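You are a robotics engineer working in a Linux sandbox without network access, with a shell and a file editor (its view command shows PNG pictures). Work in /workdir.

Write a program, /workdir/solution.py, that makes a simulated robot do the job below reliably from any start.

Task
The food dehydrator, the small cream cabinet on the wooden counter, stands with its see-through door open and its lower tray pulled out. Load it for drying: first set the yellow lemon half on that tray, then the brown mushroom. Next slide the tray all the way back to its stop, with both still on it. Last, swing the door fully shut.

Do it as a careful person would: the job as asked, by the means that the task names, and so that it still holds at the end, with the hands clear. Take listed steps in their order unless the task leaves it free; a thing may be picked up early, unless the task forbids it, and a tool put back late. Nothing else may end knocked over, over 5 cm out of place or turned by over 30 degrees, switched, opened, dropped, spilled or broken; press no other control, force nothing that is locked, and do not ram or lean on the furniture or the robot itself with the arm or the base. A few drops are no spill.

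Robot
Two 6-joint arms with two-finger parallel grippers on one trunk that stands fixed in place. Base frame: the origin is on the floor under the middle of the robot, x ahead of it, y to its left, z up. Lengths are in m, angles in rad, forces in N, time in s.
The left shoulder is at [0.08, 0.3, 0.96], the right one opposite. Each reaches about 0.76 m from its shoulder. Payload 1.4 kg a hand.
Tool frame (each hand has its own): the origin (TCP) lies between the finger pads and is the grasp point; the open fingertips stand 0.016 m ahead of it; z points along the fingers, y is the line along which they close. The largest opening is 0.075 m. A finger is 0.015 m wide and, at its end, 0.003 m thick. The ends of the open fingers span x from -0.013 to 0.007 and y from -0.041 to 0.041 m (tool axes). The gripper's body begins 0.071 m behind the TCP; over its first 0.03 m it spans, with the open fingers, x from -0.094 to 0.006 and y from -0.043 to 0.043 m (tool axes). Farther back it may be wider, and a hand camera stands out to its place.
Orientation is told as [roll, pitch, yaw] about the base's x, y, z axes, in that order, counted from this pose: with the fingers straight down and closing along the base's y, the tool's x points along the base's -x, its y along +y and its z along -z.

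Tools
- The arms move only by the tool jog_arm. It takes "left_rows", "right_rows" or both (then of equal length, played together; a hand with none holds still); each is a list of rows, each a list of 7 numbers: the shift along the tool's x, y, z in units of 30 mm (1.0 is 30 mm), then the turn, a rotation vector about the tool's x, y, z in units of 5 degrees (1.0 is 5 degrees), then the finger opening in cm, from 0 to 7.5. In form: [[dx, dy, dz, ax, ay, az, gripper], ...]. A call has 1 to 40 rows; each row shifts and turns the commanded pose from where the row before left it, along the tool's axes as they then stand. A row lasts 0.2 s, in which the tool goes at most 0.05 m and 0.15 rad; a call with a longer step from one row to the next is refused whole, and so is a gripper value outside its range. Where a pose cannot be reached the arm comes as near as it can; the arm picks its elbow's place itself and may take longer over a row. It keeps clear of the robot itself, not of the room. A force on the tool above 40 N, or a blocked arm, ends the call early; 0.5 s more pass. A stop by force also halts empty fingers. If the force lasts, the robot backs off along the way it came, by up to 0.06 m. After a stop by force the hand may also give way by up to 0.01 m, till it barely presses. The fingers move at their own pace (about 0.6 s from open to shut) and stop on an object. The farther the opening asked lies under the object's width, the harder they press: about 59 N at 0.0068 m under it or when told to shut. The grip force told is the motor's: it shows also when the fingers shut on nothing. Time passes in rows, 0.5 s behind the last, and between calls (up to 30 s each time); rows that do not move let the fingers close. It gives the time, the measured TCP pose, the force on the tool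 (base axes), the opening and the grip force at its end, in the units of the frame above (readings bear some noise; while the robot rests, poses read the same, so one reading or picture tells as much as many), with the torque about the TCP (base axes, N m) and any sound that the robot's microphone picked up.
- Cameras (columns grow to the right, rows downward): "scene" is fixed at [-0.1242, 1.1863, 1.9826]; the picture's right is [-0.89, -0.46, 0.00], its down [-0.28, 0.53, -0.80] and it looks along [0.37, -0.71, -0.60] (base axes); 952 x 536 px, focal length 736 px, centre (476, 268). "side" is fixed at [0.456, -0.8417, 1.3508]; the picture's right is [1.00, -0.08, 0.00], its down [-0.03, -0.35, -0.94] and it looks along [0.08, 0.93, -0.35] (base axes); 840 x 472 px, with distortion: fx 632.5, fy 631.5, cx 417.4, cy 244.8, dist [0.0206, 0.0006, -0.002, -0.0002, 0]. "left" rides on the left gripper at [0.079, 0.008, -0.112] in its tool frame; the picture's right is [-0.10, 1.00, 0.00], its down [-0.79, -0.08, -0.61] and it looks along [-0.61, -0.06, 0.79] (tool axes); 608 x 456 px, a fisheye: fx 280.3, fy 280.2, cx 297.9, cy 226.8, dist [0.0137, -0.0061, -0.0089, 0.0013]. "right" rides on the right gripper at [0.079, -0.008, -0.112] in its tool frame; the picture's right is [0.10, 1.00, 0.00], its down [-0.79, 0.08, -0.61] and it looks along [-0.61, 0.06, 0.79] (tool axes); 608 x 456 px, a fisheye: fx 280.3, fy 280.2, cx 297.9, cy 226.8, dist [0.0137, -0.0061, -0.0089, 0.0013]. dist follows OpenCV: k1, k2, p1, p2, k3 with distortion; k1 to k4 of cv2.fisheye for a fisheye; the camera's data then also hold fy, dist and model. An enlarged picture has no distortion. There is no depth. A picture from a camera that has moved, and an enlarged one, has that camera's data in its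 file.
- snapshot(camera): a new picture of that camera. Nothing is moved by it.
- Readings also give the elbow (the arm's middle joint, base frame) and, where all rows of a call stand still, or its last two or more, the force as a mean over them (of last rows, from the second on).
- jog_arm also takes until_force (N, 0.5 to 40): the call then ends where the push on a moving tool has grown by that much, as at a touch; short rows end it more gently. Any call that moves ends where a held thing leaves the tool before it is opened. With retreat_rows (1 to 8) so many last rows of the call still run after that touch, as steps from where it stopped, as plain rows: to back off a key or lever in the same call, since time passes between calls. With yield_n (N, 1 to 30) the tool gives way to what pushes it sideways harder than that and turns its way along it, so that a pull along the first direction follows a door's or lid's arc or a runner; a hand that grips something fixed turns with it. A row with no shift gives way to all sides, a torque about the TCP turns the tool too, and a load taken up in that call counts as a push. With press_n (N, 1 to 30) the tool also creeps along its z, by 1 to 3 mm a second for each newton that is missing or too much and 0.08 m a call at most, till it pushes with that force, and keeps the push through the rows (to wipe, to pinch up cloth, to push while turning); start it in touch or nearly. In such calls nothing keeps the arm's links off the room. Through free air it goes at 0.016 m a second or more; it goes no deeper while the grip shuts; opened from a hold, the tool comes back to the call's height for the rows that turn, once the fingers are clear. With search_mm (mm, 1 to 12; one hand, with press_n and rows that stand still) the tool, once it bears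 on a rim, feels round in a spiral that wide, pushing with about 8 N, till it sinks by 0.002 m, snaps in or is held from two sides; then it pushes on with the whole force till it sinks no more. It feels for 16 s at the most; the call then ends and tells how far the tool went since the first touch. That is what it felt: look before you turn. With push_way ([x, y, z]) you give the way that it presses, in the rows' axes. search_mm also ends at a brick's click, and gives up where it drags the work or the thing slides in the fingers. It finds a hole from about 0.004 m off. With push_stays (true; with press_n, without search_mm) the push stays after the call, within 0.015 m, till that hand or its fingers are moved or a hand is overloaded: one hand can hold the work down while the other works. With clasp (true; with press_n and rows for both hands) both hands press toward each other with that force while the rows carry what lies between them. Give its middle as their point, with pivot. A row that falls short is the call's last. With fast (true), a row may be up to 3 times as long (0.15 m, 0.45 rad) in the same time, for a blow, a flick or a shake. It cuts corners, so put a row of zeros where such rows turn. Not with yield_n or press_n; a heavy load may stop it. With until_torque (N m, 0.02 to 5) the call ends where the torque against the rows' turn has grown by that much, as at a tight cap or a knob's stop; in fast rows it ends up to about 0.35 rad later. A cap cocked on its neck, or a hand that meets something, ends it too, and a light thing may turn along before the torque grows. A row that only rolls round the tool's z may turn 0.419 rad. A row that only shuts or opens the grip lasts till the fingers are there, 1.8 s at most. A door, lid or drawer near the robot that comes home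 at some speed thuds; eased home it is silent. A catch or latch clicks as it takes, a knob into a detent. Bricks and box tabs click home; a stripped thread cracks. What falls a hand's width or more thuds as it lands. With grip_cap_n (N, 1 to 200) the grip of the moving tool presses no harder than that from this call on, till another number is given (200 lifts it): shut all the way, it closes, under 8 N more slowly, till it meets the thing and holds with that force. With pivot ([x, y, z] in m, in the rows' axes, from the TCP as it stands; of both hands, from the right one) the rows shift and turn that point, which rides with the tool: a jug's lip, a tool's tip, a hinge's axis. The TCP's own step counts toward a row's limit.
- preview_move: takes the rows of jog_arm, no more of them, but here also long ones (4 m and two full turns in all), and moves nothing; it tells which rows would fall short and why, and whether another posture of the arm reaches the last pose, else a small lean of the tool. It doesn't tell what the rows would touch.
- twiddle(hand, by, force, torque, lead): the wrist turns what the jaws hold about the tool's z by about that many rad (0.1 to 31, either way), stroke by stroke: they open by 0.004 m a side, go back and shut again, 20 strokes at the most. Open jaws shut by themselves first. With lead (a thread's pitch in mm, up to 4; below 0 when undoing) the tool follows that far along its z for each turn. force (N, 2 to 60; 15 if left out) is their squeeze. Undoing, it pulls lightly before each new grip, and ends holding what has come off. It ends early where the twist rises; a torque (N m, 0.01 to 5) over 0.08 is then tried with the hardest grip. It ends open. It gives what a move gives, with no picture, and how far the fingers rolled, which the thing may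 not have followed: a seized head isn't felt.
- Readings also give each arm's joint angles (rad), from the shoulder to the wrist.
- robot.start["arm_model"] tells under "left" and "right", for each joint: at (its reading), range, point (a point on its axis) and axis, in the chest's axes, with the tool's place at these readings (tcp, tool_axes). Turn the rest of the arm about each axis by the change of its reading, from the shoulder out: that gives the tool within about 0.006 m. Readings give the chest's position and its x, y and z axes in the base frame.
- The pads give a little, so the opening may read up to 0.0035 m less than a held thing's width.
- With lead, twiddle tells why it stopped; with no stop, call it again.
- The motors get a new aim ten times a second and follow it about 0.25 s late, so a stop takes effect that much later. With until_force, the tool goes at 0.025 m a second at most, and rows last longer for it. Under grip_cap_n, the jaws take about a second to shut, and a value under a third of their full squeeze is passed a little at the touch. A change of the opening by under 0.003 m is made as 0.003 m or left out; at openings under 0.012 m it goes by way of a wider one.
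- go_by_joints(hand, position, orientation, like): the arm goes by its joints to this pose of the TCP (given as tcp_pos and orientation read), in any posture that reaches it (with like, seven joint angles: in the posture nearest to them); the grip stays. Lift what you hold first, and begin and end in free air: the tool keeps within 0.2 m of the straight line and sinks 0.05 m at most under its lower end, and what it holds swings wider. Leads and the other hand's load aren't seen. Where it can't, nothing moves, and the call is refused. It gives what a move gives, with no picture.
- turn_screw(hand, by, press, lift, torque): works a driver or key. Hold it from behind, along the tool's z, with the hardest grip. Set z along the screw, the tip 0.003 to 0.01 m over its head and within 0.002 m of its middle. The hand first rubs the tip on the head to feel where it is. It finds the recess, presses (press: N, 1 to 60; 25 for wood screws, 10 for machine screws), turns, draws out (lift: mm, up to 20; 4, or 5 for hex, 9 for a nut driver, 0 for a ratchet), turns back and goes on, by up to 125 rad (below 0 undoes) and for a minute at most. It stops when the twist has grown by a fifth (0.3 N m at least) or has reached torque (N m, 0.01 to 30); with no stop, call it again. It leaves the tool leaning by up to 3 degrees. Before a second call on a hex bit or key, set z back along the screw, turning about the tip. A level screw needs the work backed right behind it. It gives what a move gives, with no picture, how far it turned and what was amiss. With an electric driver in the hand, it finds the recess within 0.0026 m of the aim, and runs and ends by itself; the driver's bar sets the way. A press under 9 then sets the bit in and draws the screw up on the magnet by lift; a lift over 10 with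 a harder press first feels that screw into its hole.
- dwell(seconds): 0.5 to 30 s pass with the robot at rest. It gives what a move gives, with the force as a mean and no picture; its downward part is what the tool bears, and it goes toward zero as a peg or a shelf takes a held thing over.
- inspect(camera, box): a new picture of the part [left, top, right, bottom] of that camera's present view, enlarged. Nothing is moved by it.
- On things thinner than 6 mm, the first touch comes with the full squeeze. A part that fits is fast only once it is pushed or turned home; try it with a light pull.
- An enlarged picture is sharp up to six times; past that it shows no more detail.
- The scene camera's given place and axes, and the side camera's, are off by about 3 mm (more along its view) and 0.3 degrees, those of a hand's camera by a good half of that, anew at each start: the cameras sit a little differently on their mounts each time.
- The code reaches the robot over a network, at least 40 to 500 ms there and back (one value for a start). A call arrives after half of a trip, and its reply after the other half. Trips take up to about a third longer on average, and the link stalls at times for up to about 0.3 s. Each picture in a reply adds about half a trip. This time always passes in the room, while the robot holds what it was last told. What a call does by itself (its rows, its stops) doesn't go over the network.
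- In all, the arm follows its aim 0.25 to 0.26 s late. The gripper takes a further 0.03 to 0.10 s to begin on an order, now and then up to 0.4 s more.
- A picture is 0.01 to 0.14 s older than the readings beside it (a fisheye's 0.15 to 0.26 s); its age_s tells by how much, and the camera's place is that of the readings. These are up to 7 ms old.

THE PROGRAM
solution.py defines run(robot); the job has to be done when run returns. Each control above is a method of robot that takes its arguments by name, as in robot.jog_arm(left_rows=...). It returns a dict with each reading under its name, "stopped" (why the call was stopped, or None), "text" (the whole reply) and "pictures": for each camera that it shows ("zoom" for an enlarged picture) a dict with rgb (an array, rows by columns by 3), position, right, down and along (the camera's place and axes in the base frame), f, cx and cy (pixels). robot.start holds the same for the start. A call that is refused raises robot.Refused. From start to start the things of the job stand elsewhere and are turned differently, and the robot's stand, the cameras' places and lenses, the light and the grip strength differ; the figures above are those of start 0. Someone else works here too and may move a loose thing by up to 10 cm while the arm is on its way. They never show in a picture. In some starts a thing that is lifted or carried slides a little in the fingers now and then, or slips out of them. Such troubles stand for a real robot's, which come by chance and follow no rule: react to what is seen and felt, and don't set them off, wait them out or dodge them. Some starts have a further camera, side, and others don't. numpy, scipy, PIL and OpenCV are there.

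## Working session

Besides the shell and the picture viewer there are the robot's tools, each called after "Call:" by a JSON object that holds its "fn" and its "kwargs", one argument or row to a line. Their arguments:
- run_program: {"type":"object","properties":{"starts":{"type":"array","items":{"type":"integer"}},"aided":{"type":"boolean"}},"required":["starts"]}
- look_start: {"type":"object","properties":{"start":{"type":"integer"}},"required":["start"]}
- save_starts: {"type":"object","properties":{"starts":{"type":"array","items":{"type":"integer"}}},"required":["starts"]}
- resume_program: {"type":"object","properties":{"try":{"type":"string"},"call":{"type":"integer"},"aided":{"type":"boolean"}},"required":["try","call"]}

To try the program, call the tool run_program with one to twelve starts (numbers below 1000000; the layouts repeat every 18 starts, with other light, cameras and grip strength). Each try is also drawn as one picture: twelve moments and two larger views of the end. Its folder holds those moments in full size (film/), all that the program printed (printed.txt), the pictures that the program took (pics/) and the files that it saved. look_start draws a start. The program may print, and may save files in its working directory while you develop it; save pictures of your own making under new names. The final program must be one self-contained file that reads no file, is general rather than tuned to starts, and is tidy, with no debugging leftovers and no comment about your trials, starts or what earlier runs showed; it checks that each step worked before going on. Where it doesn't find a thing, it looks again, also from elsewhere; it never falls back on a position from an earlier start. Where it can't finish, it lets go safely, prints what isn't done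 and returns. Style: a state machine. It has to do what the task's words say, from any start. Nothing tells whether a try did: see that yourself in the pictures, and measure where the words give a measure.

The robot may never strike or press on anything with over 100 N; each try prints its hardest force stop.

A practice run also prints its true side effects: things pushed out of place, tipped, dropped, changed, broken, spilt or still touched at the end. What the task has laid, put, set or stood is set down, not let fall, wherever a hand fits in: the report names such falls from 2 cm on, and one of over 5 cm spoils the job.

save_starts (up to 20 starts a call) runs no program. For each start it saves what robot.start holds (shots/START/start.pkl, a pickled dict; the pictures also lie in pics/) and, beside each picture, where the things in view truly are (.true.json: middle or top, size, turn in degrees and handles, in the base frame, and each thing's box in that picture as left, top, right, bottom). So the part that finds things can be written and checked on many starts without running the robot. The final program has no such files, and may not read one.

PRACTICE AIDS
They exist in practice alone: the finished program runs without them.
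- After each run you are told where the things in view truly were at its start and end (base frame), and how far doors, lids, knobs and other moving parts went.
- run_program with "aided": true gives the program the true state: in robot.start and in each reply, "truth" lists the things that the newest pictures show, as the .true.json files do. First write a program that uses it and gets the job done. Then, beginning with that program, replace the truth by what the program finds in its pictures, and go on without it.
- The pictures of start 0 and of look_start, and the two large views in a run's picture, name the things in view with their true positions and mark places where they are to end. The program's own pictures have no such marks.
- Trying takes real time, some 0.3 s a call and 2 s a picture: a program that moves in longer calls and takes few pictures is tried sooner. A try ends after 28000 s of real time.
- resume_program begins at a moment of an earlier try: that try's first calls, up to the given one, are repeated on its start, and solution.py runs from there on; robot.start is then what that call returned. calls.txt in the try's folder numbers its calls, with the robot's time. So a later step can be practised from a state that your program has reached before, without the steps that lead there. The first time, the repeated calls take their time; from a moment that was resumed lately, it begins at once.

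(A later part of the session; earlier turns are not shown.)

```bash
cd /workdir/dev && cat mk.sh && wc -l src/*.py && cat src/00_head.py src/10_arm.py
```

```text
#!/bin/bash
# mk.sh extra1.py ... : library + extras -> solution.py
cd /workdir/dev; cat src/[0-8]*.py "$@" > ../solution.py; python3 -m py_compile ../solution.py && echo built; rm -rf ../__pycache__
  187 src/00_head.py
  100 src/10_arm.py
  144 src/20_view.py
  203 src/30_cabinet.py
  246 src/40_things.py
  193 src/50_control.py
  276 src/60_plan.py
  344 src/80_job.py
 1693 total
"""Load the food dehydrator: lemon half, then mushroom, on the lower tray; tray in; door shut.

The fixed cameras find the cabinet, the food and what stands in the way. The motors' readings
miss the hand's true pose by millimetres and degrees, so every grasp, set-down and push is
aimed with the hand's own camera. The job itself is the state machine in class Job.

Cabinet frame: the origin is on the counter under the middle of the cabinet's front face,
X points into the cabinet, Y to the left as seen from the front, Z up. Lengths are in m.
"""
from collections import Counter
from contextlib import suppress
from dataclasses import dataclass, replace
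from itertools import product
from typing import Callable, NamedTuple

import cv2
import numpy as np
from scipy.linalg import block_diag
from scipy.spatial.transform import Rotation

# ------------------------------------------------------------------ sizes of things

COUNTER_HEIGHT = 0.90
COUNTER_AHEAD, COUNTER_BESIDE = 0.225, 0.225    # its top runs on this far before the cabinet and left of its middle
CABINET_DEPTH, CABINET_HALF_WIDTH, CABINET_HEIGHT = 0.26, 0.14, 0.26
CABINET_WALL, CAVITY_TOP = 0.01, 0.19
TRAY_DEPTH, TRAY_HALF_WIDTH = 0.212, 0.124
TRAY_BOTTOM, TRAY_MESH, TRAY_RIM = 0.040, 0.043, 0.050
TRAY_HOME = 0.024                   # X of a tray's front rim when it is at its stop
TRAY_TRAVEL = 0.17
TRAY_SPACING = 0.075                # the upper tray lies this much higher
TAB_DEPTH, TAB_HALF_WIDTH, TAB_BOTTOM = 0.02, 0.03, 0.045
HINGE = np.array([-0.007, 0.138, 0.0])
DOOR_WIDTH, DOOR_TOP, DOOR_HALF_THICKNESS = 0.276, 0.195, 0.003
DOOR_WIDEST = np.radians(110)
HANDLE_RADIUS, HANDLE_STANDOFF = 0.254, 0.036

UP = np.array([0.0, 0.0, 1.0])
RANDOM = np.random.default_rng(0)


# ------------------------------------------------------------------ geometry

FINGERS_DOWN = np.diag([-1.0, 1.0, -1.0])


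def unit(v):
    return v / (np.linalg.norm(v, axis=-1, keepdims=True) + 1e-12)


def turn(rotvec):
    return Rotation.from_rotvec(rotvec).as_matrix()


def rotvec(matrix):
    return Rotation.from_matrix(matrix).as_rotvec()


def combinations(*values):
    return [grid.ravel() for grid in np.meshgrid(*values, indexing="ij")]


def places(middle, axes, *spans):
    """A grid of places about a point; each span is (from, to, step) along one of the axes."""
    grid = combinations(*(np.arange(low, high + 1e-6, step) for low, high, step in spans))
    return middle + np.stack(grid, 1) @ axes.T[:len(spans)]


def heading(yaw):
    yaw = np.asarray(yaw, float)
    return np.stack([np.cos(yaw), np.sin(yaw), np.zeros_like(yaw)], -1)


def tool_axes(yaw, tilt, roll=0.0):
    """Tool axes with the fingers raised by `tilt` from straight down toward the heading `yaw`."""
    yaw, tilt, roll = np.broadcast_arrays(yaw, tilt, roll)
    angles = np.stack([yaw, -tilt, -roll], -1).reshape(-1, 3)
    axes = Rotation.from_euler("ZYZ", angles).as_matrix() @ FINGERS_DOWN
    return axes.reshape(yaw.shape + (3, 3))


@dataclass(frozen=True)
class Box:
    """A box from `low` to `high` in a frame that stands at `origin`, turned by `yaw`."""
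    origin: np.ndarray
    yaw: float
    low: tuple
    high: tuple

    def local(self, points):
        return (points - self.origin) @ turn(UP * self.yaw)

    def distance(self, points):
        p = self.local(points)
        out = np.maximum(np.array(self.low) - p, p - np.array(self.high))
        return np.linalg.norm(np.maximum(out, 0), axis=-1) + np.minimum(out.max(-1), 0)

    def hides(self, eye, points):
        """Whether the box lies between the eye and each of the points."""
        start = self.local(eye)
        way = self.local(points) - start + 1e-12
        a = (np.array(self.low) + 5e-4 - start) / way
        b = (np.array(self.high) - 5e-4 - start) / way
        enter, leave = np.minimum(a, b).max(-1), np.maximum(a, b).min(-1)
        return (enter < leave) & (enter < 1) & (leave > 0)


@dataclass(frozen=True)
class Post:
    """An upright cylinder that stands at `foot`."""
    foot: np.ndarray
    radius: float
    height: float

    def distance(self, points):
        p = points - self.foot
        side = np.hypot(p[..., 0], p[..., 1]) - self.radius
        end = np.maximum(p[..., 2] - self.height, -p[..., 2])
        return np.hypot(np.maximum(side, 0), np.maximum(end, 0)) + np.minimum(np.maximum(side, end), 0)


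@dataclass(frozen=True)
class Balls:
    centres: np.ndarray
    radii: np.ndarray

    def distance(self, points):
        squares = np.sum(points ** 2, -1)[..., None] - 2 * points @ self.centres.T + np.sum(self.centres ** 2, -1)
        return (np.sqrt(np.maximum(squares, 0)) - self.radii).min(-1)


@dataclass(frozen=True)
class Cabinet:
    """Where the dehydrator stands, how far its lower tray is out and its door is open."""
    origin: np.ndarray
    yaw: float = 0.0
    tray_out: float = TRAY_TRAVEL
    door_angle: float = DOOR_WIDEST

    @property
    def axes(self):
        return turn(UP * self.yaw)

    @property
    def tray_front(self):
        return TRAY_HOME - self.tray_out

    def point(self, local):
        return self.origin + np.asarray(local) @ self.axes.T

    def local(self, points):
        return (points - self.origin) @ self.axes

    def at_tray_height(self, points):
        return self.local(points)[..., 2] > TRAY_MESH / 2

    def box(self, low, high):
        return Box(self.origin, self.yaw, low, high)

    def shell(self):
        d, w, t = CABINET_DEPTH, CABINET_HALF_WIDTH, CABINET_WALL
        return [self.box((0, -w, CAVITY_TOP), (d, w, CABINET_HEIGHT)),
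                self.box((0, -w, 0), (d, t - w, CAVITY_TOP + t)),
                self.box((0, w - t, 0), (d, w, CAVITY_TOP + t)),
                self.box((d - t, -w, 0), (d, w, CAVITY_TOP + t))]

    def tray(self, upper=False):
        """The tray's plate and its tab."""
        x, z = (TRAY_HOME, TRAY_SPACING) if upper else (self.tray_front, 0.0)
        return [self.box((x, -TRAY_HALF_WIDTH, z + TRAY_BOTTOM), (x + TRAY_DEPTH, TRAY_HALF_WIDTH, z + TRAY_RIM)),
                self.box((x - TAB_DEPTH, -TAB_HALF_WIDTH, z + TAB_BOTTOM), (x, TAB_HALF_WIDTH, z + TRAY_RIM))]

    def door(self):
        """The pane and its handle, in a frame whose -Y runs along the door and -X out of it."""
        hinge, yaw, t = self.point(HINGE), self.yaw - self.door_angle, DOOR_HALF_THICKNESS
        return [Box(hinge, yaw, (-t, -DOOR_WIDTH, 0.003), (t, 0, DOOR_TOP)),
                Box(hinge, yaw, (-HANDLE_STANDOFF, -HANDLE_RADIUS - 0.006, 0.055), (0, 0.006 - HANDLE_RADIUS, 0.145))]

    def dial(self):
        return self.box((-0.024, -0.11, 0.21), (0, -0.07, 0.25))

    def counter(self, piled=0.0):
        return self.box((-COUNTER_AHEAD, -2.0, -1.0), (0.5, COUNTER_BESIDE, piled))

    def off_limits(self):
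        """The room past the counter's end, where other furniture stands."""
        return [self.box((-0.25, 0.35, -1.0), (0.5, 2.0, -0.03)), self.box((-0.17, 0.40, -0.03), (0.5, 2.0, 0.22))]


# ------------------------------------------------------------------ the arm's reach and bulk

SHOULDER_OFFSET, UPPER_ARM, FOREARM, WRIST_LINK = 0.02, 0.264, 0.2522, 0.0741
ELBOW_STRAIGHT = 0.2402             # the elbow's reading with the arm stretched
WRIST_IN_TOOL = np.array([-0.0443, 0.0, -0.166])
CAMERA_IN_TOOL = np.array([0.079, 0.0, -0.112])
WIDE_OPEN = 0.075

# Balls (x, y, z, radius) in the tool frame; a finger's y counts from its inner face.
FINGER_BALLS = np.array([
    [0.002, 0.002, 0.013, 0.003], [-0.008, 0.002, 0.013, 0.003],
    [0.003, 0.003, 0.000, 0.004], [-0.011, 0.003, 0.000, 0.004],
    [0.003, 0.006, -0.017, 0.006], [-0.017, 0.005, -0.017, 0.006],
    [0.003, 0.010, -0.036, 0.010], [-0.027, 0.008, -0.036, 0.009],
    [0.002, 0.018, -0.058, 0.013], [-0.025, 0.016, -0.058, 0.013],
    [-0.050, 0.008, -0.060, 0.010], [-0.075, 0.005, -0.063, 0.009]])
BODY_BALLS = np.array(
    [[x, y, -0.083, 0.014] for x in (-0.082, -0.056, -0.03, -0.005) for y in (-0.032, 0.0, 0.032)]
    + [[-0.044, 0.0, z, 0.031] for z in (-0.115, -0.14, -0.165, -0.19)])
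CAMERA_BALLS = np.array([[x, 0.0, -0.123, 0.007] for x in (0.0, 0.02, 0.04, 0.06)]
                        + [[0.085, y, -0.120, 0.0125] for y in (-0.007, 0.007)])


def finger_balls(opening):
    one = FINGER_BALLS + [0, opening / 2, 0, 0]
    return np.vstack([one, one * [1, -1, 1, 1]])


def tip_corners(opening):
    return np.array([[x, y * (opening / 2 + 0.003), 0.016] for x in (-0.013, 0.007) for y in (-1, 1)])


class Posture(NamedTuple):
    spare: np.ndarray               # reach in hand (m); below 0 where the pose can't be taken
    shoulder: np.ndarray
    elbow: np.ndarray
    knuckle: np.ndarray
    wrist: np.ndarray
    sideways: np.ndarray            # axis of the shoulder, elbow and knuckle
    across: np.ndarray              # axis of the wrist's swing


class Kinematics:
    """Closed-form reach of one arm, for many tool poses at once."""

    def __init__(self, start, hand):
        model = start["arm_model"][hand]
        chest = np.array(start["chest position"])
        points = np.array(model["point"])
        self.base = chest + [points[0, 0], points[0, 1], points[1, 2]]
        self.limits = np.array(model["range"])[[1, 3, 4, 5, 6]]

    def solve(self, tcp, axes):
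        wrist = tcp + axes @ WRIST_IN_TOOL
        outward = unit((wrist - self.base) * [1, 1, 0])
        sideways = np.cross(UP, outward)
        x, y, z = axes[..., 0], axes[..., 1], axes[..., 2]
        swing = np.sum(z * sideways, -1)
        link = unit(z - swing[..., None] * sideways)
        across = np.cross(sideways, link)
        knuckle = wrist - WRIST_LINK * link
        shoulder = self.base + SHOULDER_OFFSET * outward
        length = np.linalg.norm(knuckle - shoulder, axis=-1)

        def inner(a, b, c):
            return np.arccos(np.clip((a * a + b * b - c * c) / (2 * a * b), -1, 1))

        def from_upright(v):
            return np.arctan2(np.sum(v * outward, -1), v[..., 2])

        lean = from_upright(knuckle - shoulder) - inner(UPPER_ARM, length, FOREARM)
        bend = np.pi - inner(UPPER_ARM, FOREARM, length) + ELBOW_STRAIGHT
        pitch = (from_upright(link) - lean - bend + np.pi) % (2 * np.pi) - np.pi
        roll = np.arctan2(np.sum(y * across, -1), np.sum(x * across, -1))
        joints = np.stack([lean, bend, pitch, np.pi / 2 + np.arcsin(np.clip(swing, -1, 1)), roll], -1)
        room = np.minimum(joints - self.limits[:, 0], self.limits[:, 1] - joints).min(-1)
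        spare = np.minimum(UPPER_ARM + FOREARM - length, 0.15 * room)
        elbow = shoulder + UPPER_ARM * (np.sin(lean)[..., None] * outward + np.cos(lean)[..., None] * UP)
        return Posture(spare, shoulder, elbow, knuckle, wrist, sideways, across)

    def balls(self, tcp, axes, opening):
        """Centres and radii of the balls that stand for the fingers, the hand and the arm, in that order."""
        hand = np.vstack([finger_balls(opening), BODY_BALLS, CAMERA_BALLS])
        at = self.solve(tcp, axes)
        links = [at.wrist - 0.072 * at.across, at.knuckle, at.elbow]
        links += [at.elbow + k * (at.knuckle - at.elbow) for k in (0.2, 0.4, 0.6, 0.8)]
        links += [at.shoulder + k * (at.elbow - at.shoulder) for k in (0.2, 0.5, 0.8)]
        placed = tcp[..., None, :] + hand[:, :3] @ np.swapaxes(axes, -1, -2)
        return (np.concatenate([placed, np.stack(links, -2)], -2),
                np.concatenate([hand[:, 3], [0.042, 0.045, 0.06] + [0.05] * 7]))

    def effect(self, tcp, axes):
        """How small errors of the six joints and of the arm's stand turn (rows 0-2) and shift the tool."""
        at = self.solve(tcp, axes)
        joints = [(UP, self.base), (at.sideways, at.shoulder), (at.sideways, at.elbow),
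                  (at.sideways, at.knuckle), (at.across, at.wrist), (axes[:, 2], at.wrist)]
        columns = [np.concatenate([axis, np.cross(axis, tcp - point)]) for axis, point in joints]
        return np.hstack([np.array(columns).T, np.eye(6)[:, 3:]])
```

```bash
cd /workdir/dev && cat src/80_job.py
```

```text
# ------------------------------------------------------------------ the job

FOOD = (LEMON, MUSHROOM)            # in the order in which they go on the tray
# Where the hands wait and look from: a place in the cabinet's frame, then heading and tilt in degrees.
LOOKOUTS = [((-0.30, -0.26, 0.17), 10, 42), ((-0.28, -0.12, 0.14), 5, 44), ((-0.30, -0.40, 0.17), 15, 40)]
INTO_CABINET = 1                    # the lookout that shows the whole tray when it is in
LEFT_LOOKOUT = ((-0.34, 0.22, 0.17), -20, 45)
LOADING_TRAVEL = 0.08               # the tray has to be out this far to be loaded
KNUCKLE_FORCE = 15.0                # squeeze of the empty fingers while they push
MOST_VISITS = 16


class Job:
    """The state machine. Each state is a method that returns the next state, or None at the end."""

    def __init__(self, robot):
        self.robot = robot
        readings = dict(robot.start)
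        self.arms = self.left, self.right = [Arm(robot, hand, readings) for hand in ("left", "right")]
        self.watching = [name for name in robot.start["pictures"] if name in FIXED_CAMERAS]
        self.cameras = {}           # fixed cameras: name -> (whole view, its small turn and shift)
        self.cabinet = self.cans = None
        self.food = {}              # kind -> where it lies, as long as it could be in an arm's way
        self.on_tray = dict.fromkeys(FOOD, False)
        self.lookout = self.vain_looks = self.tray_presses = self.door_presses = 0
        self.tried = {kind: [] for kind in FOOD}        # the hand's axes at each go for this food
        self.kind = self.grasp = self.load = self.placing = None
        self.tray_in = self.door_shut = False

    def run(self):
        state, visits = self.locate, Counter()
        while state:
            visits[state] += 1
            if visits[state] > MOST_VISITS:
                state = self.give_up
            try:
                state = state()
            except Blocked as trouble:
                print(trouble)
                state = self.recover

    # ---- looking and moving

    def fixed_view(self, picture):
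        view = View(picture)
        for arm in self.arms:
            view.block(*arm.balls(), 0.012)
        return view

    def close_ups(self, low, high):
        """Enlarged pictures of a box in the cabinet's frame, from the fixed cameras that see it."""
        corners = self.cabinet.point(np.stack(combinations(*zip(low, high)), 1))
        views = []
        for name, (whole, error) in self.cameras.items():
            uv = np.clip(whole.project(corners), 0, [whole.width, whole.height])
            if np.ptp(uv, axis=0).min() > 40:
                box = [int(edge) for edge in (*uv.min(0), *uv.max(0))]
                picture = self.robot.inspect(camera=name, box=box)["pictures"]["zoom"]
                views.append(self.fixed_view(moved(picture, turn(error[:3]), picture["position"] + error[3:])))
        return views

    def look(self, arm):
        """Take a hand picture and sight the cabinet in it; returns the view and whether that worked."""
        picture = arm.snapshot()
        view = arm.view(picture)
        if arm is self.right and self.load:
            view.block([self.load.at(arm.pose()).middle], [self.load.kind.radius], 0.004)
        sighted = arm.sight(view, self.cabinet)
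        return arm.view(picture), sighted

    def solids(self, arm, without=()):
        """All that the arm has to keep clear of, but for the counter, the lower tray and the door."""
        cabinet = self.cabinet
        fixed = cabinet.shell() + cabinet.tray(upper=True) + [cabinet.dial()] + cabinet.off_limits()
        cans = [cabinet.counter(piled=CAN_HEIGHT)] if self.cans is None else self.cans
        food = [food.bulk() for kind, food in self.food.items() if kind not in without]
        return fixed + cans + food + [other.bulk() for other in self.arms if other is not arm]

    def move(self, arm, goal, within=0.005):
        load = self.load if arm is self.right else None
        solids = self.solids(arm) + [self.cabinet.counter()] + self.cabinet.tray() + self.cabinet.door()
        arm.go(plan_path(arm, goal, solids, load), CAREFUL if load else FREE, within)

    def withdraw(self, arm):
        """Bring the hand to where it is out of the way and has a view of the cabinet."""
        spot, yaw, tilt = LEFT_LOOKOUT if arm is self.left else LOOKOUTS[self.lookout % len(LOOKOUTS)]
        goal = self.cabinet.point(spot), tool_axes(self.cabinet.yaw + np.radians(yaw), np.radians(tilt))
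        if arm.miss(goal) > 0.03:
            self.move(arm, goal, 0.02)

    def find(self, views, kind):
        """Note where this food is; returns whether it was seen."""
        food, score = find_food(views, self.cabinet, kind, self.cans, self.on_tray[kind])
        if score < 0.4:
            return False
        self.food[kind], self.on_tray[kind] = food, self.cabinet.at_tray_height(food.foot)
        return True

    def plan_placing(self, load):
        solids = self.solids(self.right, without=[load.kind]) + [self.cabinet.counter()] + self.cabinet.door()
        waiting = [kind for kind in FOOD if kind is not load.kind and not self.on_tray[kind]]
        return plan_placing(self.right, load, self.cabinet, solids, *waiting)

    def spot(self, view, food):
        """Where a hand picture shows the food, or None. If the other food hides it, it is taken to be where it was."""
        for other in self.food.values():
            nearer = np.linalg.norm(other.middle - view.eye) < np.linalg.norm(food.middle - view.eye)
            if nearer and other.kind is not food.kind:
                view.block([other.middle], [other.kind.radius], 0.004)
                if view.shows(view.project(food.kind.outline(food.middle, food.axis, view.eye, 24)[0])).mean() < 0.5:
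                    return food
        return spot_food(view, self.cabinet, food)

    def check_load(self, view):
        """See where the food sits in the fingers now, as it may have slid."""
        arm = self.right
        if not arm.holds:
            raise Blocked(f"the {self.kind.name} has slipped out")
        tcp, axes = arm.pose()
        food = self.spot(view, self.load.at((tcp, axes)))
        if food:
            self.load = replace(self.load, middle=(food.middle - tcp) @ axes)

    # ---- states

    def locate(self):
        """Find the cabinet and its open door."""
        views = {name: self.fixed_view(self.robot.snapshot(camera=name)["pictures"][name]) if name in FIXED_CAMERAS
                 else self.right.view(self.right.snapshot()) for name in self.watching}
        guess = self.cabinet or search_cabinet(list(views.values()), self.robot.start["chest position"])
        cabinet, errors, share = refine_cabinet(list(views.values()), guess)
        if share < 0.55:
            return self.survey if self.cabinet else self.look_around
        self.cabinet = cabinet
        self.cameras = {name: (views[name], error) for name, error in zip(views, errors) if name in FIXED_CAMERAS}
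        views = self.close_ups((-0.3, 0.0, 0.0), (0.0, 0.27, DOOR_TOP))
        self.cabinet = find_door(views, cabinet, DOOR_WIDEST - np.radians(np.arange(40)), bias=0.15)
        return self.survey

    def look_around(self):
        """Raise the right hand close to the chest, so that its camera can help to find the cabinet."""
        arm = self.right
        self.lookout += 1
        spot = arm.kinematics.base + [0.27, 0.06 * (self.lookout % 3), 0.16]
        above = np.array([*arm.pose()[0][:2], spot[2]]), arm.pose()[1]
        arm.go([above, (spot, tool_axes(0.25, np.radians(42)))], FREE, 0.02)
        self.watching = sorted({*self.watching, "right"})
        return self.locate

    def survey(self):
        """Look over the counter and the tray, and choose the next step by what is seen."""
        self.withdraw(self.right)
        view, sighted = self.look(self.right)
        if not sighted:
            return self.look_again
        views = [view] + self.close_ups((-COUNTER_AHEAD, -0.62, 0.0), (0.05, 0.13, 0.05))
        self.cabinet = find_tray(views, self.cabinet)
        self.cans = find_cans(views, self.cabinet)
        seen = [kind for kind in FOOD if self.find(views, kind)]
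        self.kind = next((kind for kind in FOOD if not self.on_tray[kind]), None)
        if len(seen) < len(FOOD) and (self.vain_looks < len(LOOKOUTS) or self.kind not in [*seen, None]):
            return self.look_again
        self.vain_looks = 0
        if self.kind:
            return self.approach if self.cabinet.tray_out > LOADING_TRAVEL else self.give_up
        self.tray_in = self.tray_presses > 0 and self.cabinet.tray_out < 0.003 * self.tray_presses
        return self.swing_door if self.tray_in else self.push_tray

    def look_again(self):
        """Go to the next lookout and begin the search anew."""
        self.lookout += 1
        self.vain_looks += 1
        self.withdraw(self.right)
        return self.locate

    def approach(self):
        """Choose a grasp that also allows setting the food down, and bring the open hand before it."""
        arm, food, cabinet = self.right, self.food[self.kind], self.cabinet
        solids = self.solids(arm, without=[self.kind]) + cabinet.tray() + cabinet.door()
        grasps = plan_grasps(arm, food, cabinet.counter(), solids, self.tried[self.kind])
        self.grasp = max(sorted(grasps, key=lambda grasp: grasp.worth)[-5:],
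                         key=lambda grasp: grasp.worth + min(grasp.merit, self.plan_placing(grasp.load).merit))
        self.tried[self.kind].append(self.grasp.axes)
        if self.grasp.merit < -0.003:
            print(f"no way to take the {self.kind.name}")
            return self.look_again
        arm.open_to(WIDE_OPEN if self.grasp.merit > 0.013 else self.kind.release)
        self.move(arm, shifted(self.grasp.pose(food), self.grasp.approach))
        return self.close_in

    def close_in(self):
        """Bring the fingers round the food, guided by the hand's camera."""
        arm, approach, planned = self.right, self.grasp.approach, self.food[self.kind]
        food = self.spot(self.look(arm)[0], planned)
        if food is None or np.linalg.norm(food.middle - planned.middle) > 0.02:
            return self.survey
        length = np.linalg.norm(approach)
        for start, within in ((length, 0.005), (0.02, 0.006), (0.02, 0.009)):
            pose = self.grasp.pose(food)
            arm.go([shifted(pose, start * unit(approach))], CAREFUL, 0.01)
            arm.slide(pose, -unit(approach), [-0.45 * start, -0.2 * start, 0.0], CREEP)
            food = self.spot(arm.view(arm.snapshot()), food)
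            if food is None:
                break
            self.food[self.kind] = food
            if np.linalg.norm(self.grasp.pose(food)[0] - arm.pose()[0]) < within:
                return self.take
        arm.follow([shifted(pose, approach)], CAREFUL)
        return self.survey

    def take(self):
        """Grip the food lightly and lift it a little."""
        arm, pose, approach = self.right, self.right.pose(), self.grasp.approach
        if not arm.grip(self.kind.pinch, self.kind.squeeze):
            arm.open_to(self.kind.release)
            arm.follow([shifted(pose, approach)], CAREFUL)
            return self.survey
        self.load = Load.of(self.food.pop(self.kind), pose)
        arm.follow([shifted(pose, 0.008 * UP), shifted(pose, 0.6 * approach + 0.008 * UP)], CREEP)
        return self.carry

    def carry(self):
        """Bring the food, low over the counter, to just above a free spot on the tray."""
        arm = self.right
        self.check_load(self.look(arm)[0])
        self.placing = self.plan_placing(self.load)
        self.move(arm, shifted(resting_pose(self.load, self.placing.spot, self.placing.axes), HOVER * UP))
        return self.set_down

    def set_down(self):
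        """Lower the food to the tray without pressing it on, which would tip it; let go and lift the hand off."""
        arm = self.right
        self.check_load(self.look(arm)[0])
        pose = resting_pose(self.load, self.placing.spot, self.placing.axes)
        arm.slide(pose, -UP, [-0.016, -0.008], CREEP)
        for _ in range(2):
            arm.aim = arm.reading()
            arm.follow([shifted(pose, 0.001 * UP)], GLIDE)
            if arm.pose()[0][2] < pose[0][2] + 0.004:
                break
        self.food[self.kind], self.load = self.load.at(arm.pose()), None
        self.on_tray[self.kind] = True
        arm.open_to(self.kind.release)
        arm.follow([shifted(pose, HOVER * UP)], CREEP)
        return self.survey

    def push_tray(self):
        """Push the tray by its front rim, slowly so that the food stays as it is, until it goes no farther."""
        arm, cabinet = self.right, self.cabinet
        inward, travel = cabinet.axes[:, 0], max(cabinet.tray_out, 0.0)
        home = plan_push(arm, cabinet, self.solids(arm, without=FOOD) + [cabinet.counter()] + cabinet.door())
        arm.open_to(PUSH_OPENING)
        self.move(arm, shifted(home, -(travel + RUN_UP) * inward))
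        self.look(arm)
        arm.slide(home, inward, [-travel - 0.022, -travel - 0.011], CREEP)
        for depth in [*np.arange(0.015 - travel, -0.03, 0.06), -0.008]:
            arm.follow([shifted(home, depth * inward)], GLIDE)
            if abs(arm.pose()[0][2] - home[0][2]) > 0.008:
                print("the fingertips have slipped off the tray's rim")
                break
        else:
            depth = arm.press(home, inward, 0.002 + 0.001 * self.tray_presses)
            self.tray_presses += abs(depth) < 0.012
        self.cabinet, self.food = replace(cabinet, tray_out=max(-depth, 0.0)), {}
        arm.go([shifted(home, (depth - 0.06) * inward)], CAREFUL, 0.01)
        arm.open_to(WIDE_OPEN)
        self.lookout = INTO_CABINET
        self.withdraw(arm)
        return self.locate

    def swing_door(self):
        """Push the door toward shut with the arm that gets it farthest."""
        cabinet = self.cabinet
        swings = [plan_swing(arm, cabinet, self.solids(arm) + [cabinet.counter()]) for arm in self.arms]
        arm, poses, end_angle, _ = max(swings, key=lambda swing: swing.merit)
        inward = heading(cabinet.yaw - end_angle)
        if len(poses) < 3:
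            raise Blocked("no way to push the door")
        arm.shut(KNUCKLE_FORCE)
        self.move(arm, poses[0], 0.01)
        self.look(arm)
        if end_angle > 0:
            arm.follow(poses, CAREFUL)
        else:
            arm.follow(poses[:-1], CAREFUL)
            arm.press(poses[-1], inward, 0.003)
            self.door_presses += 1
        arm.follow([shifted(poses[-1], -0.04 * inward)], CAREFUL)
        self.cabinet = replace(cabinet, door_angle=end_angle)
        self.withdraw(arm)
        return self.check_door

    def check_door(self):
        """See how far the door stands open. If its catch wasn't heard, it is pressed once more."""
        views = [self.look(arm)[0] for arm in self.arms] + self.close_ups((-0.2, -0.15, 0.0), (0.0, 0.15, DOOR_TOP))
        self.cabinet = find_door(views, self.cabinet, np.arange(0, DOOR_WIDEST, np.radians(0.5)))
        for arm in self.arms:
            self.withdraw(arm)
        latched = self.left.clicks or self.right.clicks or self.door_presses > 1
        self.door_shut = bool(latched) and self.cabinet.door_angle < np.radians(1.2)
        return None if self.door_shut else self.swing_door

    def recover(self):
        """After a stop or a slip, go on from what is left."""
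        arm = self.right
        if self.cabinet is None:
            return self.give_up
        if self.tray_in:
            return self.check_door
        if self.load:
            if not arm.holds:
                arm.close_to(arm.opening - JAW_STEP, self.kind.squeeze)
            arm.follow([shifted(arm.pose(), 0.012 * UP)], CREEP)
            if arm.holds:
                return self.carry
            self.load = None
        return self.survey

    def give_up(self):
        """Set down what is held, take the hands away and tell what is left undone."""
        arm = self.right
        with suppress(Blocked):
            if self.load and arm.holds:
                foot = self.load.at(arm.pose()).foot
                over_tray = self.cabinet.tray()[0].hides(foot, foot - UP)
                drop = self.cabinet.local(foot)[2] - over_tray * TRAY_MESH
                arm.follow([shifted(arm.pose(), -drop * UP)], CREEP)
        with suppress(Blocked):
            if self.load:
                self.load = None
                arm.open_to(WIDE_OPEN)
                arm.follow([shifted(arm.pose(), HOVER * UP)], CREEP)
        for arm in self.arms if self.cabinet else []:
            with suppress(Blocked):
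                self.withdraw(arm)
        steps = {f"{kind.name} on the tray": self.on_tray[kind] for kind in FOOD}
        steps.update({"tray slid in": self.tray_in, "door shut": self.door_shut})
        print("Not done:", ", ".join(step for step, done in steps.items() if not done))


def run(robot):
    Job(robot).run()
```

```bash
cd /workdir/dev && cat x_dev.py x_grip.py x_jaw.py ed.py
```

```text
# ---- dev harness
import pickle, time as _time, traceback
_LOG=[]; _OUT=open('dev.txt','w'); _TRUTH={}; _RD={}
def _say(*a): print(*a,file=_OUT,flush=True)
np.set_printoptions(precision=1,suppress=True,linewidth=220)
_MODEL={'arm_model': {'left': {'at': [0.00384, 0.13736, 0.0, 2.06455, 0.93445, 1.56434, -0.00559], 'range': [[-2.58309, 3.01942], [-1.53589, 2.05949], [0.0, 0.0], [0.03491, 3.05433], [-1.53589, 1.53589], [0.03491, 3.10669], [-2.05949, 2.05949]], 'point': [[0.06, 0.3, -0.0409], [0.08, 0.2999, 0.0], [0.08, 0.2999, 0.0], [0.1161, 0.2998, 0.2615], [0.3493, 0.2988, 0.1654], [0.3892, 0.2987, 0.0916], [0.3499, 0.2986, 0.0561]], 'axis': [[0.0, 0.0, -1.0], [0.0039, 1.0, 0.0], [0.0, 0.0, 0.0], [0.0039, 1.0, 0.0], [0.0039, 1.0, 0.0], [1.0, -0.0039, 0.0053], [-0.0053, 0.0064, 1.0]], 'slides': [False, False, False, False, False, False, False], 'tcp': [0.3066, 0.2982, -0.0751], 'tool_axes': [[-0.9999, 0.0095, -0.0054], [0.0095, 0.9999, -0.0064], [0.0053, -0.0064, -1.0]]}, 'right': {'at': [-0.00436, 0.46792, 0.0, 1.62874, 1.04737, 1.56835, -0.00559], 'range': [[-2.58309, 3.01942], [-1.53589, 2.05949], [0.0, 0.0], [0.03491, 3.05433], [-1.53589, 1.53589], [0.03491, 3.10669], [-2.05949, 2.05949]], 'point': [[0.06, -0.3, -0.0409], [0.08, -0.3001, 0.0], [0.08, -0.3001, 0.0], [0.1991, -0.3006, 0.2356], [0.4411, -0.3017, 0.1645], [0.4804, -0.3019, 0.0904], [0.4408, -0.3016, 0.0552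]], 'axis': [[0.0, 0.0, 1.0], [0.0044, 1.0, 0.0], [0.0, 0.0, 0.0], [0.0044, 1.0, 0.0], [0.0044, 1.0, 0.0], [-1.0, 0.0044, 0.0025], [-0.0025, 0.0024, -1.0]], 'slides': [False, False, False, False, False, False, False], 'tcp': [0.3965, -0.3013, -0.0757], 'tool_axes': [[-1.0, -0.0011, 0.0025], [-0.0011, 1.0, 0.0024], [-0.0025, 0.0024, -1.0]]}}, 'chest position': [-0.0, 0.0, 0.96]}
def _pack(r):
    r=dict(r)
    if r.get('pictures'): r['pictures']={k:{**p,'rgb':None} for k,p in r['pictures'].items()}
    return r
class _Rec:
    def __init__(s,r):
        s.r=r; s.start=r.start; s.Refused=r.Refused
        if 'arm_model' not in s.start:
            s.start={**r.dwell(seconds=0.5),**_MODEL,'pictures':{'scene':None,'side':None}}
            try: r.snapshot(camera='side')
            except r.Refused: del s.start['pictures']['side']
            _LOG.append(('start',{},{**s.start,'pictures':{}})); s.note(s.start); return
        _LOG.append(('start',{},_pack(r.start))); s.note(r.start)
    def note(s,r):
        for t in r.get('truth') or []: _TRUTH[t['name']]=t
        _RD.update(r)
    def __getattr__(s,n):
        def f(**k):
            r=getattr(s.r,n)(**k); _LOG.append((n,k,_pack(r))); s.note(r)
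            if n=='jog_arm':
                odd={a:b for a,b in r.items() if not any(w in a for w in('tcp_pos','orientation','wrist_','grip','joint','elbow','chest','time','text','pictures','truth','mean force')) and b}
                if odd: _say('    !',len(_LOG)-1,odd)
            return r
        return f
def _mm(p): return (np.asarray(p)*1000).round(1)
def _wrap(owner,name,show):
    f=owner[name] if isinstance(owner,dict) else getattr(owner,name)
    def g(*a,**k):
        r=f(*a,**k); _say('   ',name,f'#{len(_LOG)-1}',show(r,*a,**k)); return r
    if isinstance(owner,dict): owner[name]=g
    else: setattr(owner,name,g)
def _tr(kind):
    t=_TRUTH.get(kind.name); h=_TRUTH.get('dehydrator door')
    if not t or not h: return ''
    return f"true {_mm(np.array(t['centre'])-(np.array(h['pivot'])-HINGE))} tilt {t.get('tilt')}"
def _fd(f): return None if f is None else f"{_loc(f.middle-(f.kind.middle-f.kind.height/2)*f.axis)} tilt {np.degrees(np.arccos(np.clip(f.axis[2],-1,1))):.0f}"
def _ang(R): return np.degrees([np.arctan2(R[1,2],R[0,2]),np.arccos(-R[2,2])]).round(1)
_J=[None]
def _loc(p): return _mm(_J[0].cabinet.local(p)) if _J[0].cabinet else _mm(p)
G=globals()
_CASES=[]
def _pv(v): return {'pic':{**v.picture,'rgb':cv2.imencode('.png',v.picture['rgb'])[1]},'blocked':cv2.imencode('.png',v.blocked)[1]}
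def _keep(name):
    f=G[name]
    def g(v,c,*a,**kw):
        more=dict(kind=a[0].kind.name,middle=a[0].middle,axis=a[0].axis) if name=='spot_food' else {}
        _CASES.append(dict(fn=name,n=len(_LOG)-1,views=[_pv(x) for x in (v if isinstance(v,list) else [v])],cab=vars(c),truth=dict(_TRUTH),held=_J[0].load is not None,pose=_J[0].right.pose(),width=_J[0].right.width,**more))
        return f(v,c,*a,**kw)
    G[name]=g
_sight0=Arm.sight
def _sight(a,view,cab,*x,**k):
    before=a.pose(); cov=a.covariance; r=_sight0(a,view,cab,*x,**k)
    _CASES.append(dict(fn='sight',n=len(_LOG)-1,views=[_pv(view)],cab=vars(cab),hand=a.hand,base=a.kinematics.base,reading=a.reading(),before=before,cov=cov,pose=a.pose(),ok=r,held=_J[0].load is not None,truth=dict(_TRUTH),drag=a.drag.copy(),width=a.width))
    return r
Arm.sight=_sight
_keep('spot_food'); _keep('find_tray'); _keep('find_door')
_wrap(G,'find_food',lambda r,v,c,k,*a:f'{k.name} {_fd(r[0])} score {r[1]:.2f} {_tr(k)}')
_wrap(G,'spot_food',lambda r,v,c,f:f'{f.kind.name} {_fd(r)} {"" if r is None else _mm(r.middle-f.middle)} {_tr(f.kind)}')
_wrap(G,'find_cans',lambda r,v,c,*a:[_mm(c.local(p.foot))[:2].round().tolist() for p in r])
_wrap(G,'sight_cabinet',lambda r,v,tcp,c,e,*a:f'share {r[2]:.2f} shift {_mm((e@r[0][:-1])[3:])} turn {np.degrees((e@r[0][:-1])[:3])}')
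_wrap(G,'find_door',lambda r,*a,**k:f'{np.degrees(r.door_angle):.1f} true {_TRUTH.get("dehydrator door",{}).get("now")}')
_wrap(G,'find_tray',lambda r,*a,**k:f'{1000*r.tray_out:.0f} true {_TRUTH.get("lower dehydrator tray",{}).get("now")}')
_wrap(Arm,'follow',lambda r,a,P,st,*x,**k:f'{a.hand[0]} at {_loc(a.pose()[0])} {_ang(a.pose()[1])} miss {_mm(a.pose()[0]-P[-1][0])} F {a.force} w {a.width*1000:.1f} f {a.readings[a.hand+"_gripper_force"]}')
_wrap(Arm,'press',lambda r,a,*x:f'reached {r*1000:.1f}')
_wrap(Arm,'close_to',lambda r,a,o,f:f'{o*1000:.1f} w {a.width*1000:.1f} f {a.readings[a.hand+"_gripper_force"]}')
_wrap(Arm,'shut',lambda r,a,o,**k:f'{a.hand[0]} {o} w {a.width*1000:.1f} f {a.readings[a.hand+"_gripper_force"]}')
def run(robot):
    rec=_Rec(robot); job=Job(rec); _J[0]=job
    import inspect as _i
    src=[n for n in vars(Job) if callable(getattr(Job,n))]
    for n in src[src.index('locate'):]:
        if len(_i.signature(getattr(Job,n)).parameters)>1: continue
        def mk(n,f):
            def g():
                _say(n,f't={_RD.get("time")}','mt',_TRUTH.get('mushroom',{}).get('tilt'), *([f'grasp {_ang(job.grasp.axes)} app {_mm(job.grasp.approach)} merit {job.grasp.merit*1000:.0f}'] if n=='close_in' else []),*([f'spot {_loc(job.placing.spot)} {_ang(job.placing.axes)} merit {job.placing.merit*1000:.0f} held {_mm(job.load.middle)}'] if n=='set_down' else []))
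                try: return f()
                except Blocked as e: _say('   BLOCKED',e); raise
            return g
        setattr(job,n,mk(n,getattr(job,n)))
    try: job.run()
    except Exception: _say(traceback.format_exc()); print('CRASH')
    finally:
        _say('end',_RD.get('time'))
        pickle.dump(_CASES,open('cases.pkl','wb'))
        if type(robot).__name__!='Replay': pickle.dump(_LOG,open('log.pkl','wb'))


# ---- dev: repeated grips where the hand stands
def run(robot):
    rec=_Rec(robot); job=Job(rec); _J[0]=job; arm=job.right; out=[]
    for i in range(24):
        arm.open_to(0.075 if i%2 else 0.0644); arm.jog([np.zeros(6)]*2)
        n=len(_LOG); ok=arm.grip(MUSHROOM.pinch,MUSHROOM.squeeze)
        out.append('>'.join(f"{r['right_grip_width']*1000:.1f}/{r['right_gripper_force']}" for _,k,r in _LOG[n:] if k.get('grip_cap_n')))
    arm.open_to(0.075); print(' '.join(out))
def run(robot):
    def go(seq,cap=None,hold=3):
        k={} if cap is None else {'grip_cap_n':cap}
        r=robot.jog_arm(right_rows=[[0]*6+[g/10] for g in list(seq)+[seq[-1]]*hold],**k); return r['right_grip_width']*1000
    for cap in (200,30,1.8):
        for name,pre,seq in (('jump75',[75],[47]),('jump64',[64.4],[47]),('4mm',[51],[47]),('3.2mm',[50.2],[47]),('ramp',[75],[71.8-3.1*i for i in range(9)]),('2mm',[49],[47])):
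            out=[]
            for i in range(7):
                go([60],cap,1); a=go(pre,cap,2); out.append(f'{a:.1f}>{go(seq,cap):.1f}')
            print(cap,name,' '.join(out))
def sub(f,a,b,n=1):
    f='/workdir/dev/'+('src/' if f[0].isdigit() else '')+f; s=open(f).read(); assert a in s,(f,a); open(f,'w').write(s.replace(a,b) if n==0 else s.replace(a,b,n))
def between(f,a,b,new):
    f='/workdir/dev/'+('src/' if f[0].isdigit() else '')+f; s=open(f).read(); i=s.index(a); j=s.index(b,i) if b else len(s); open(f,'w').write(s[:i]+new+s[j:])
```

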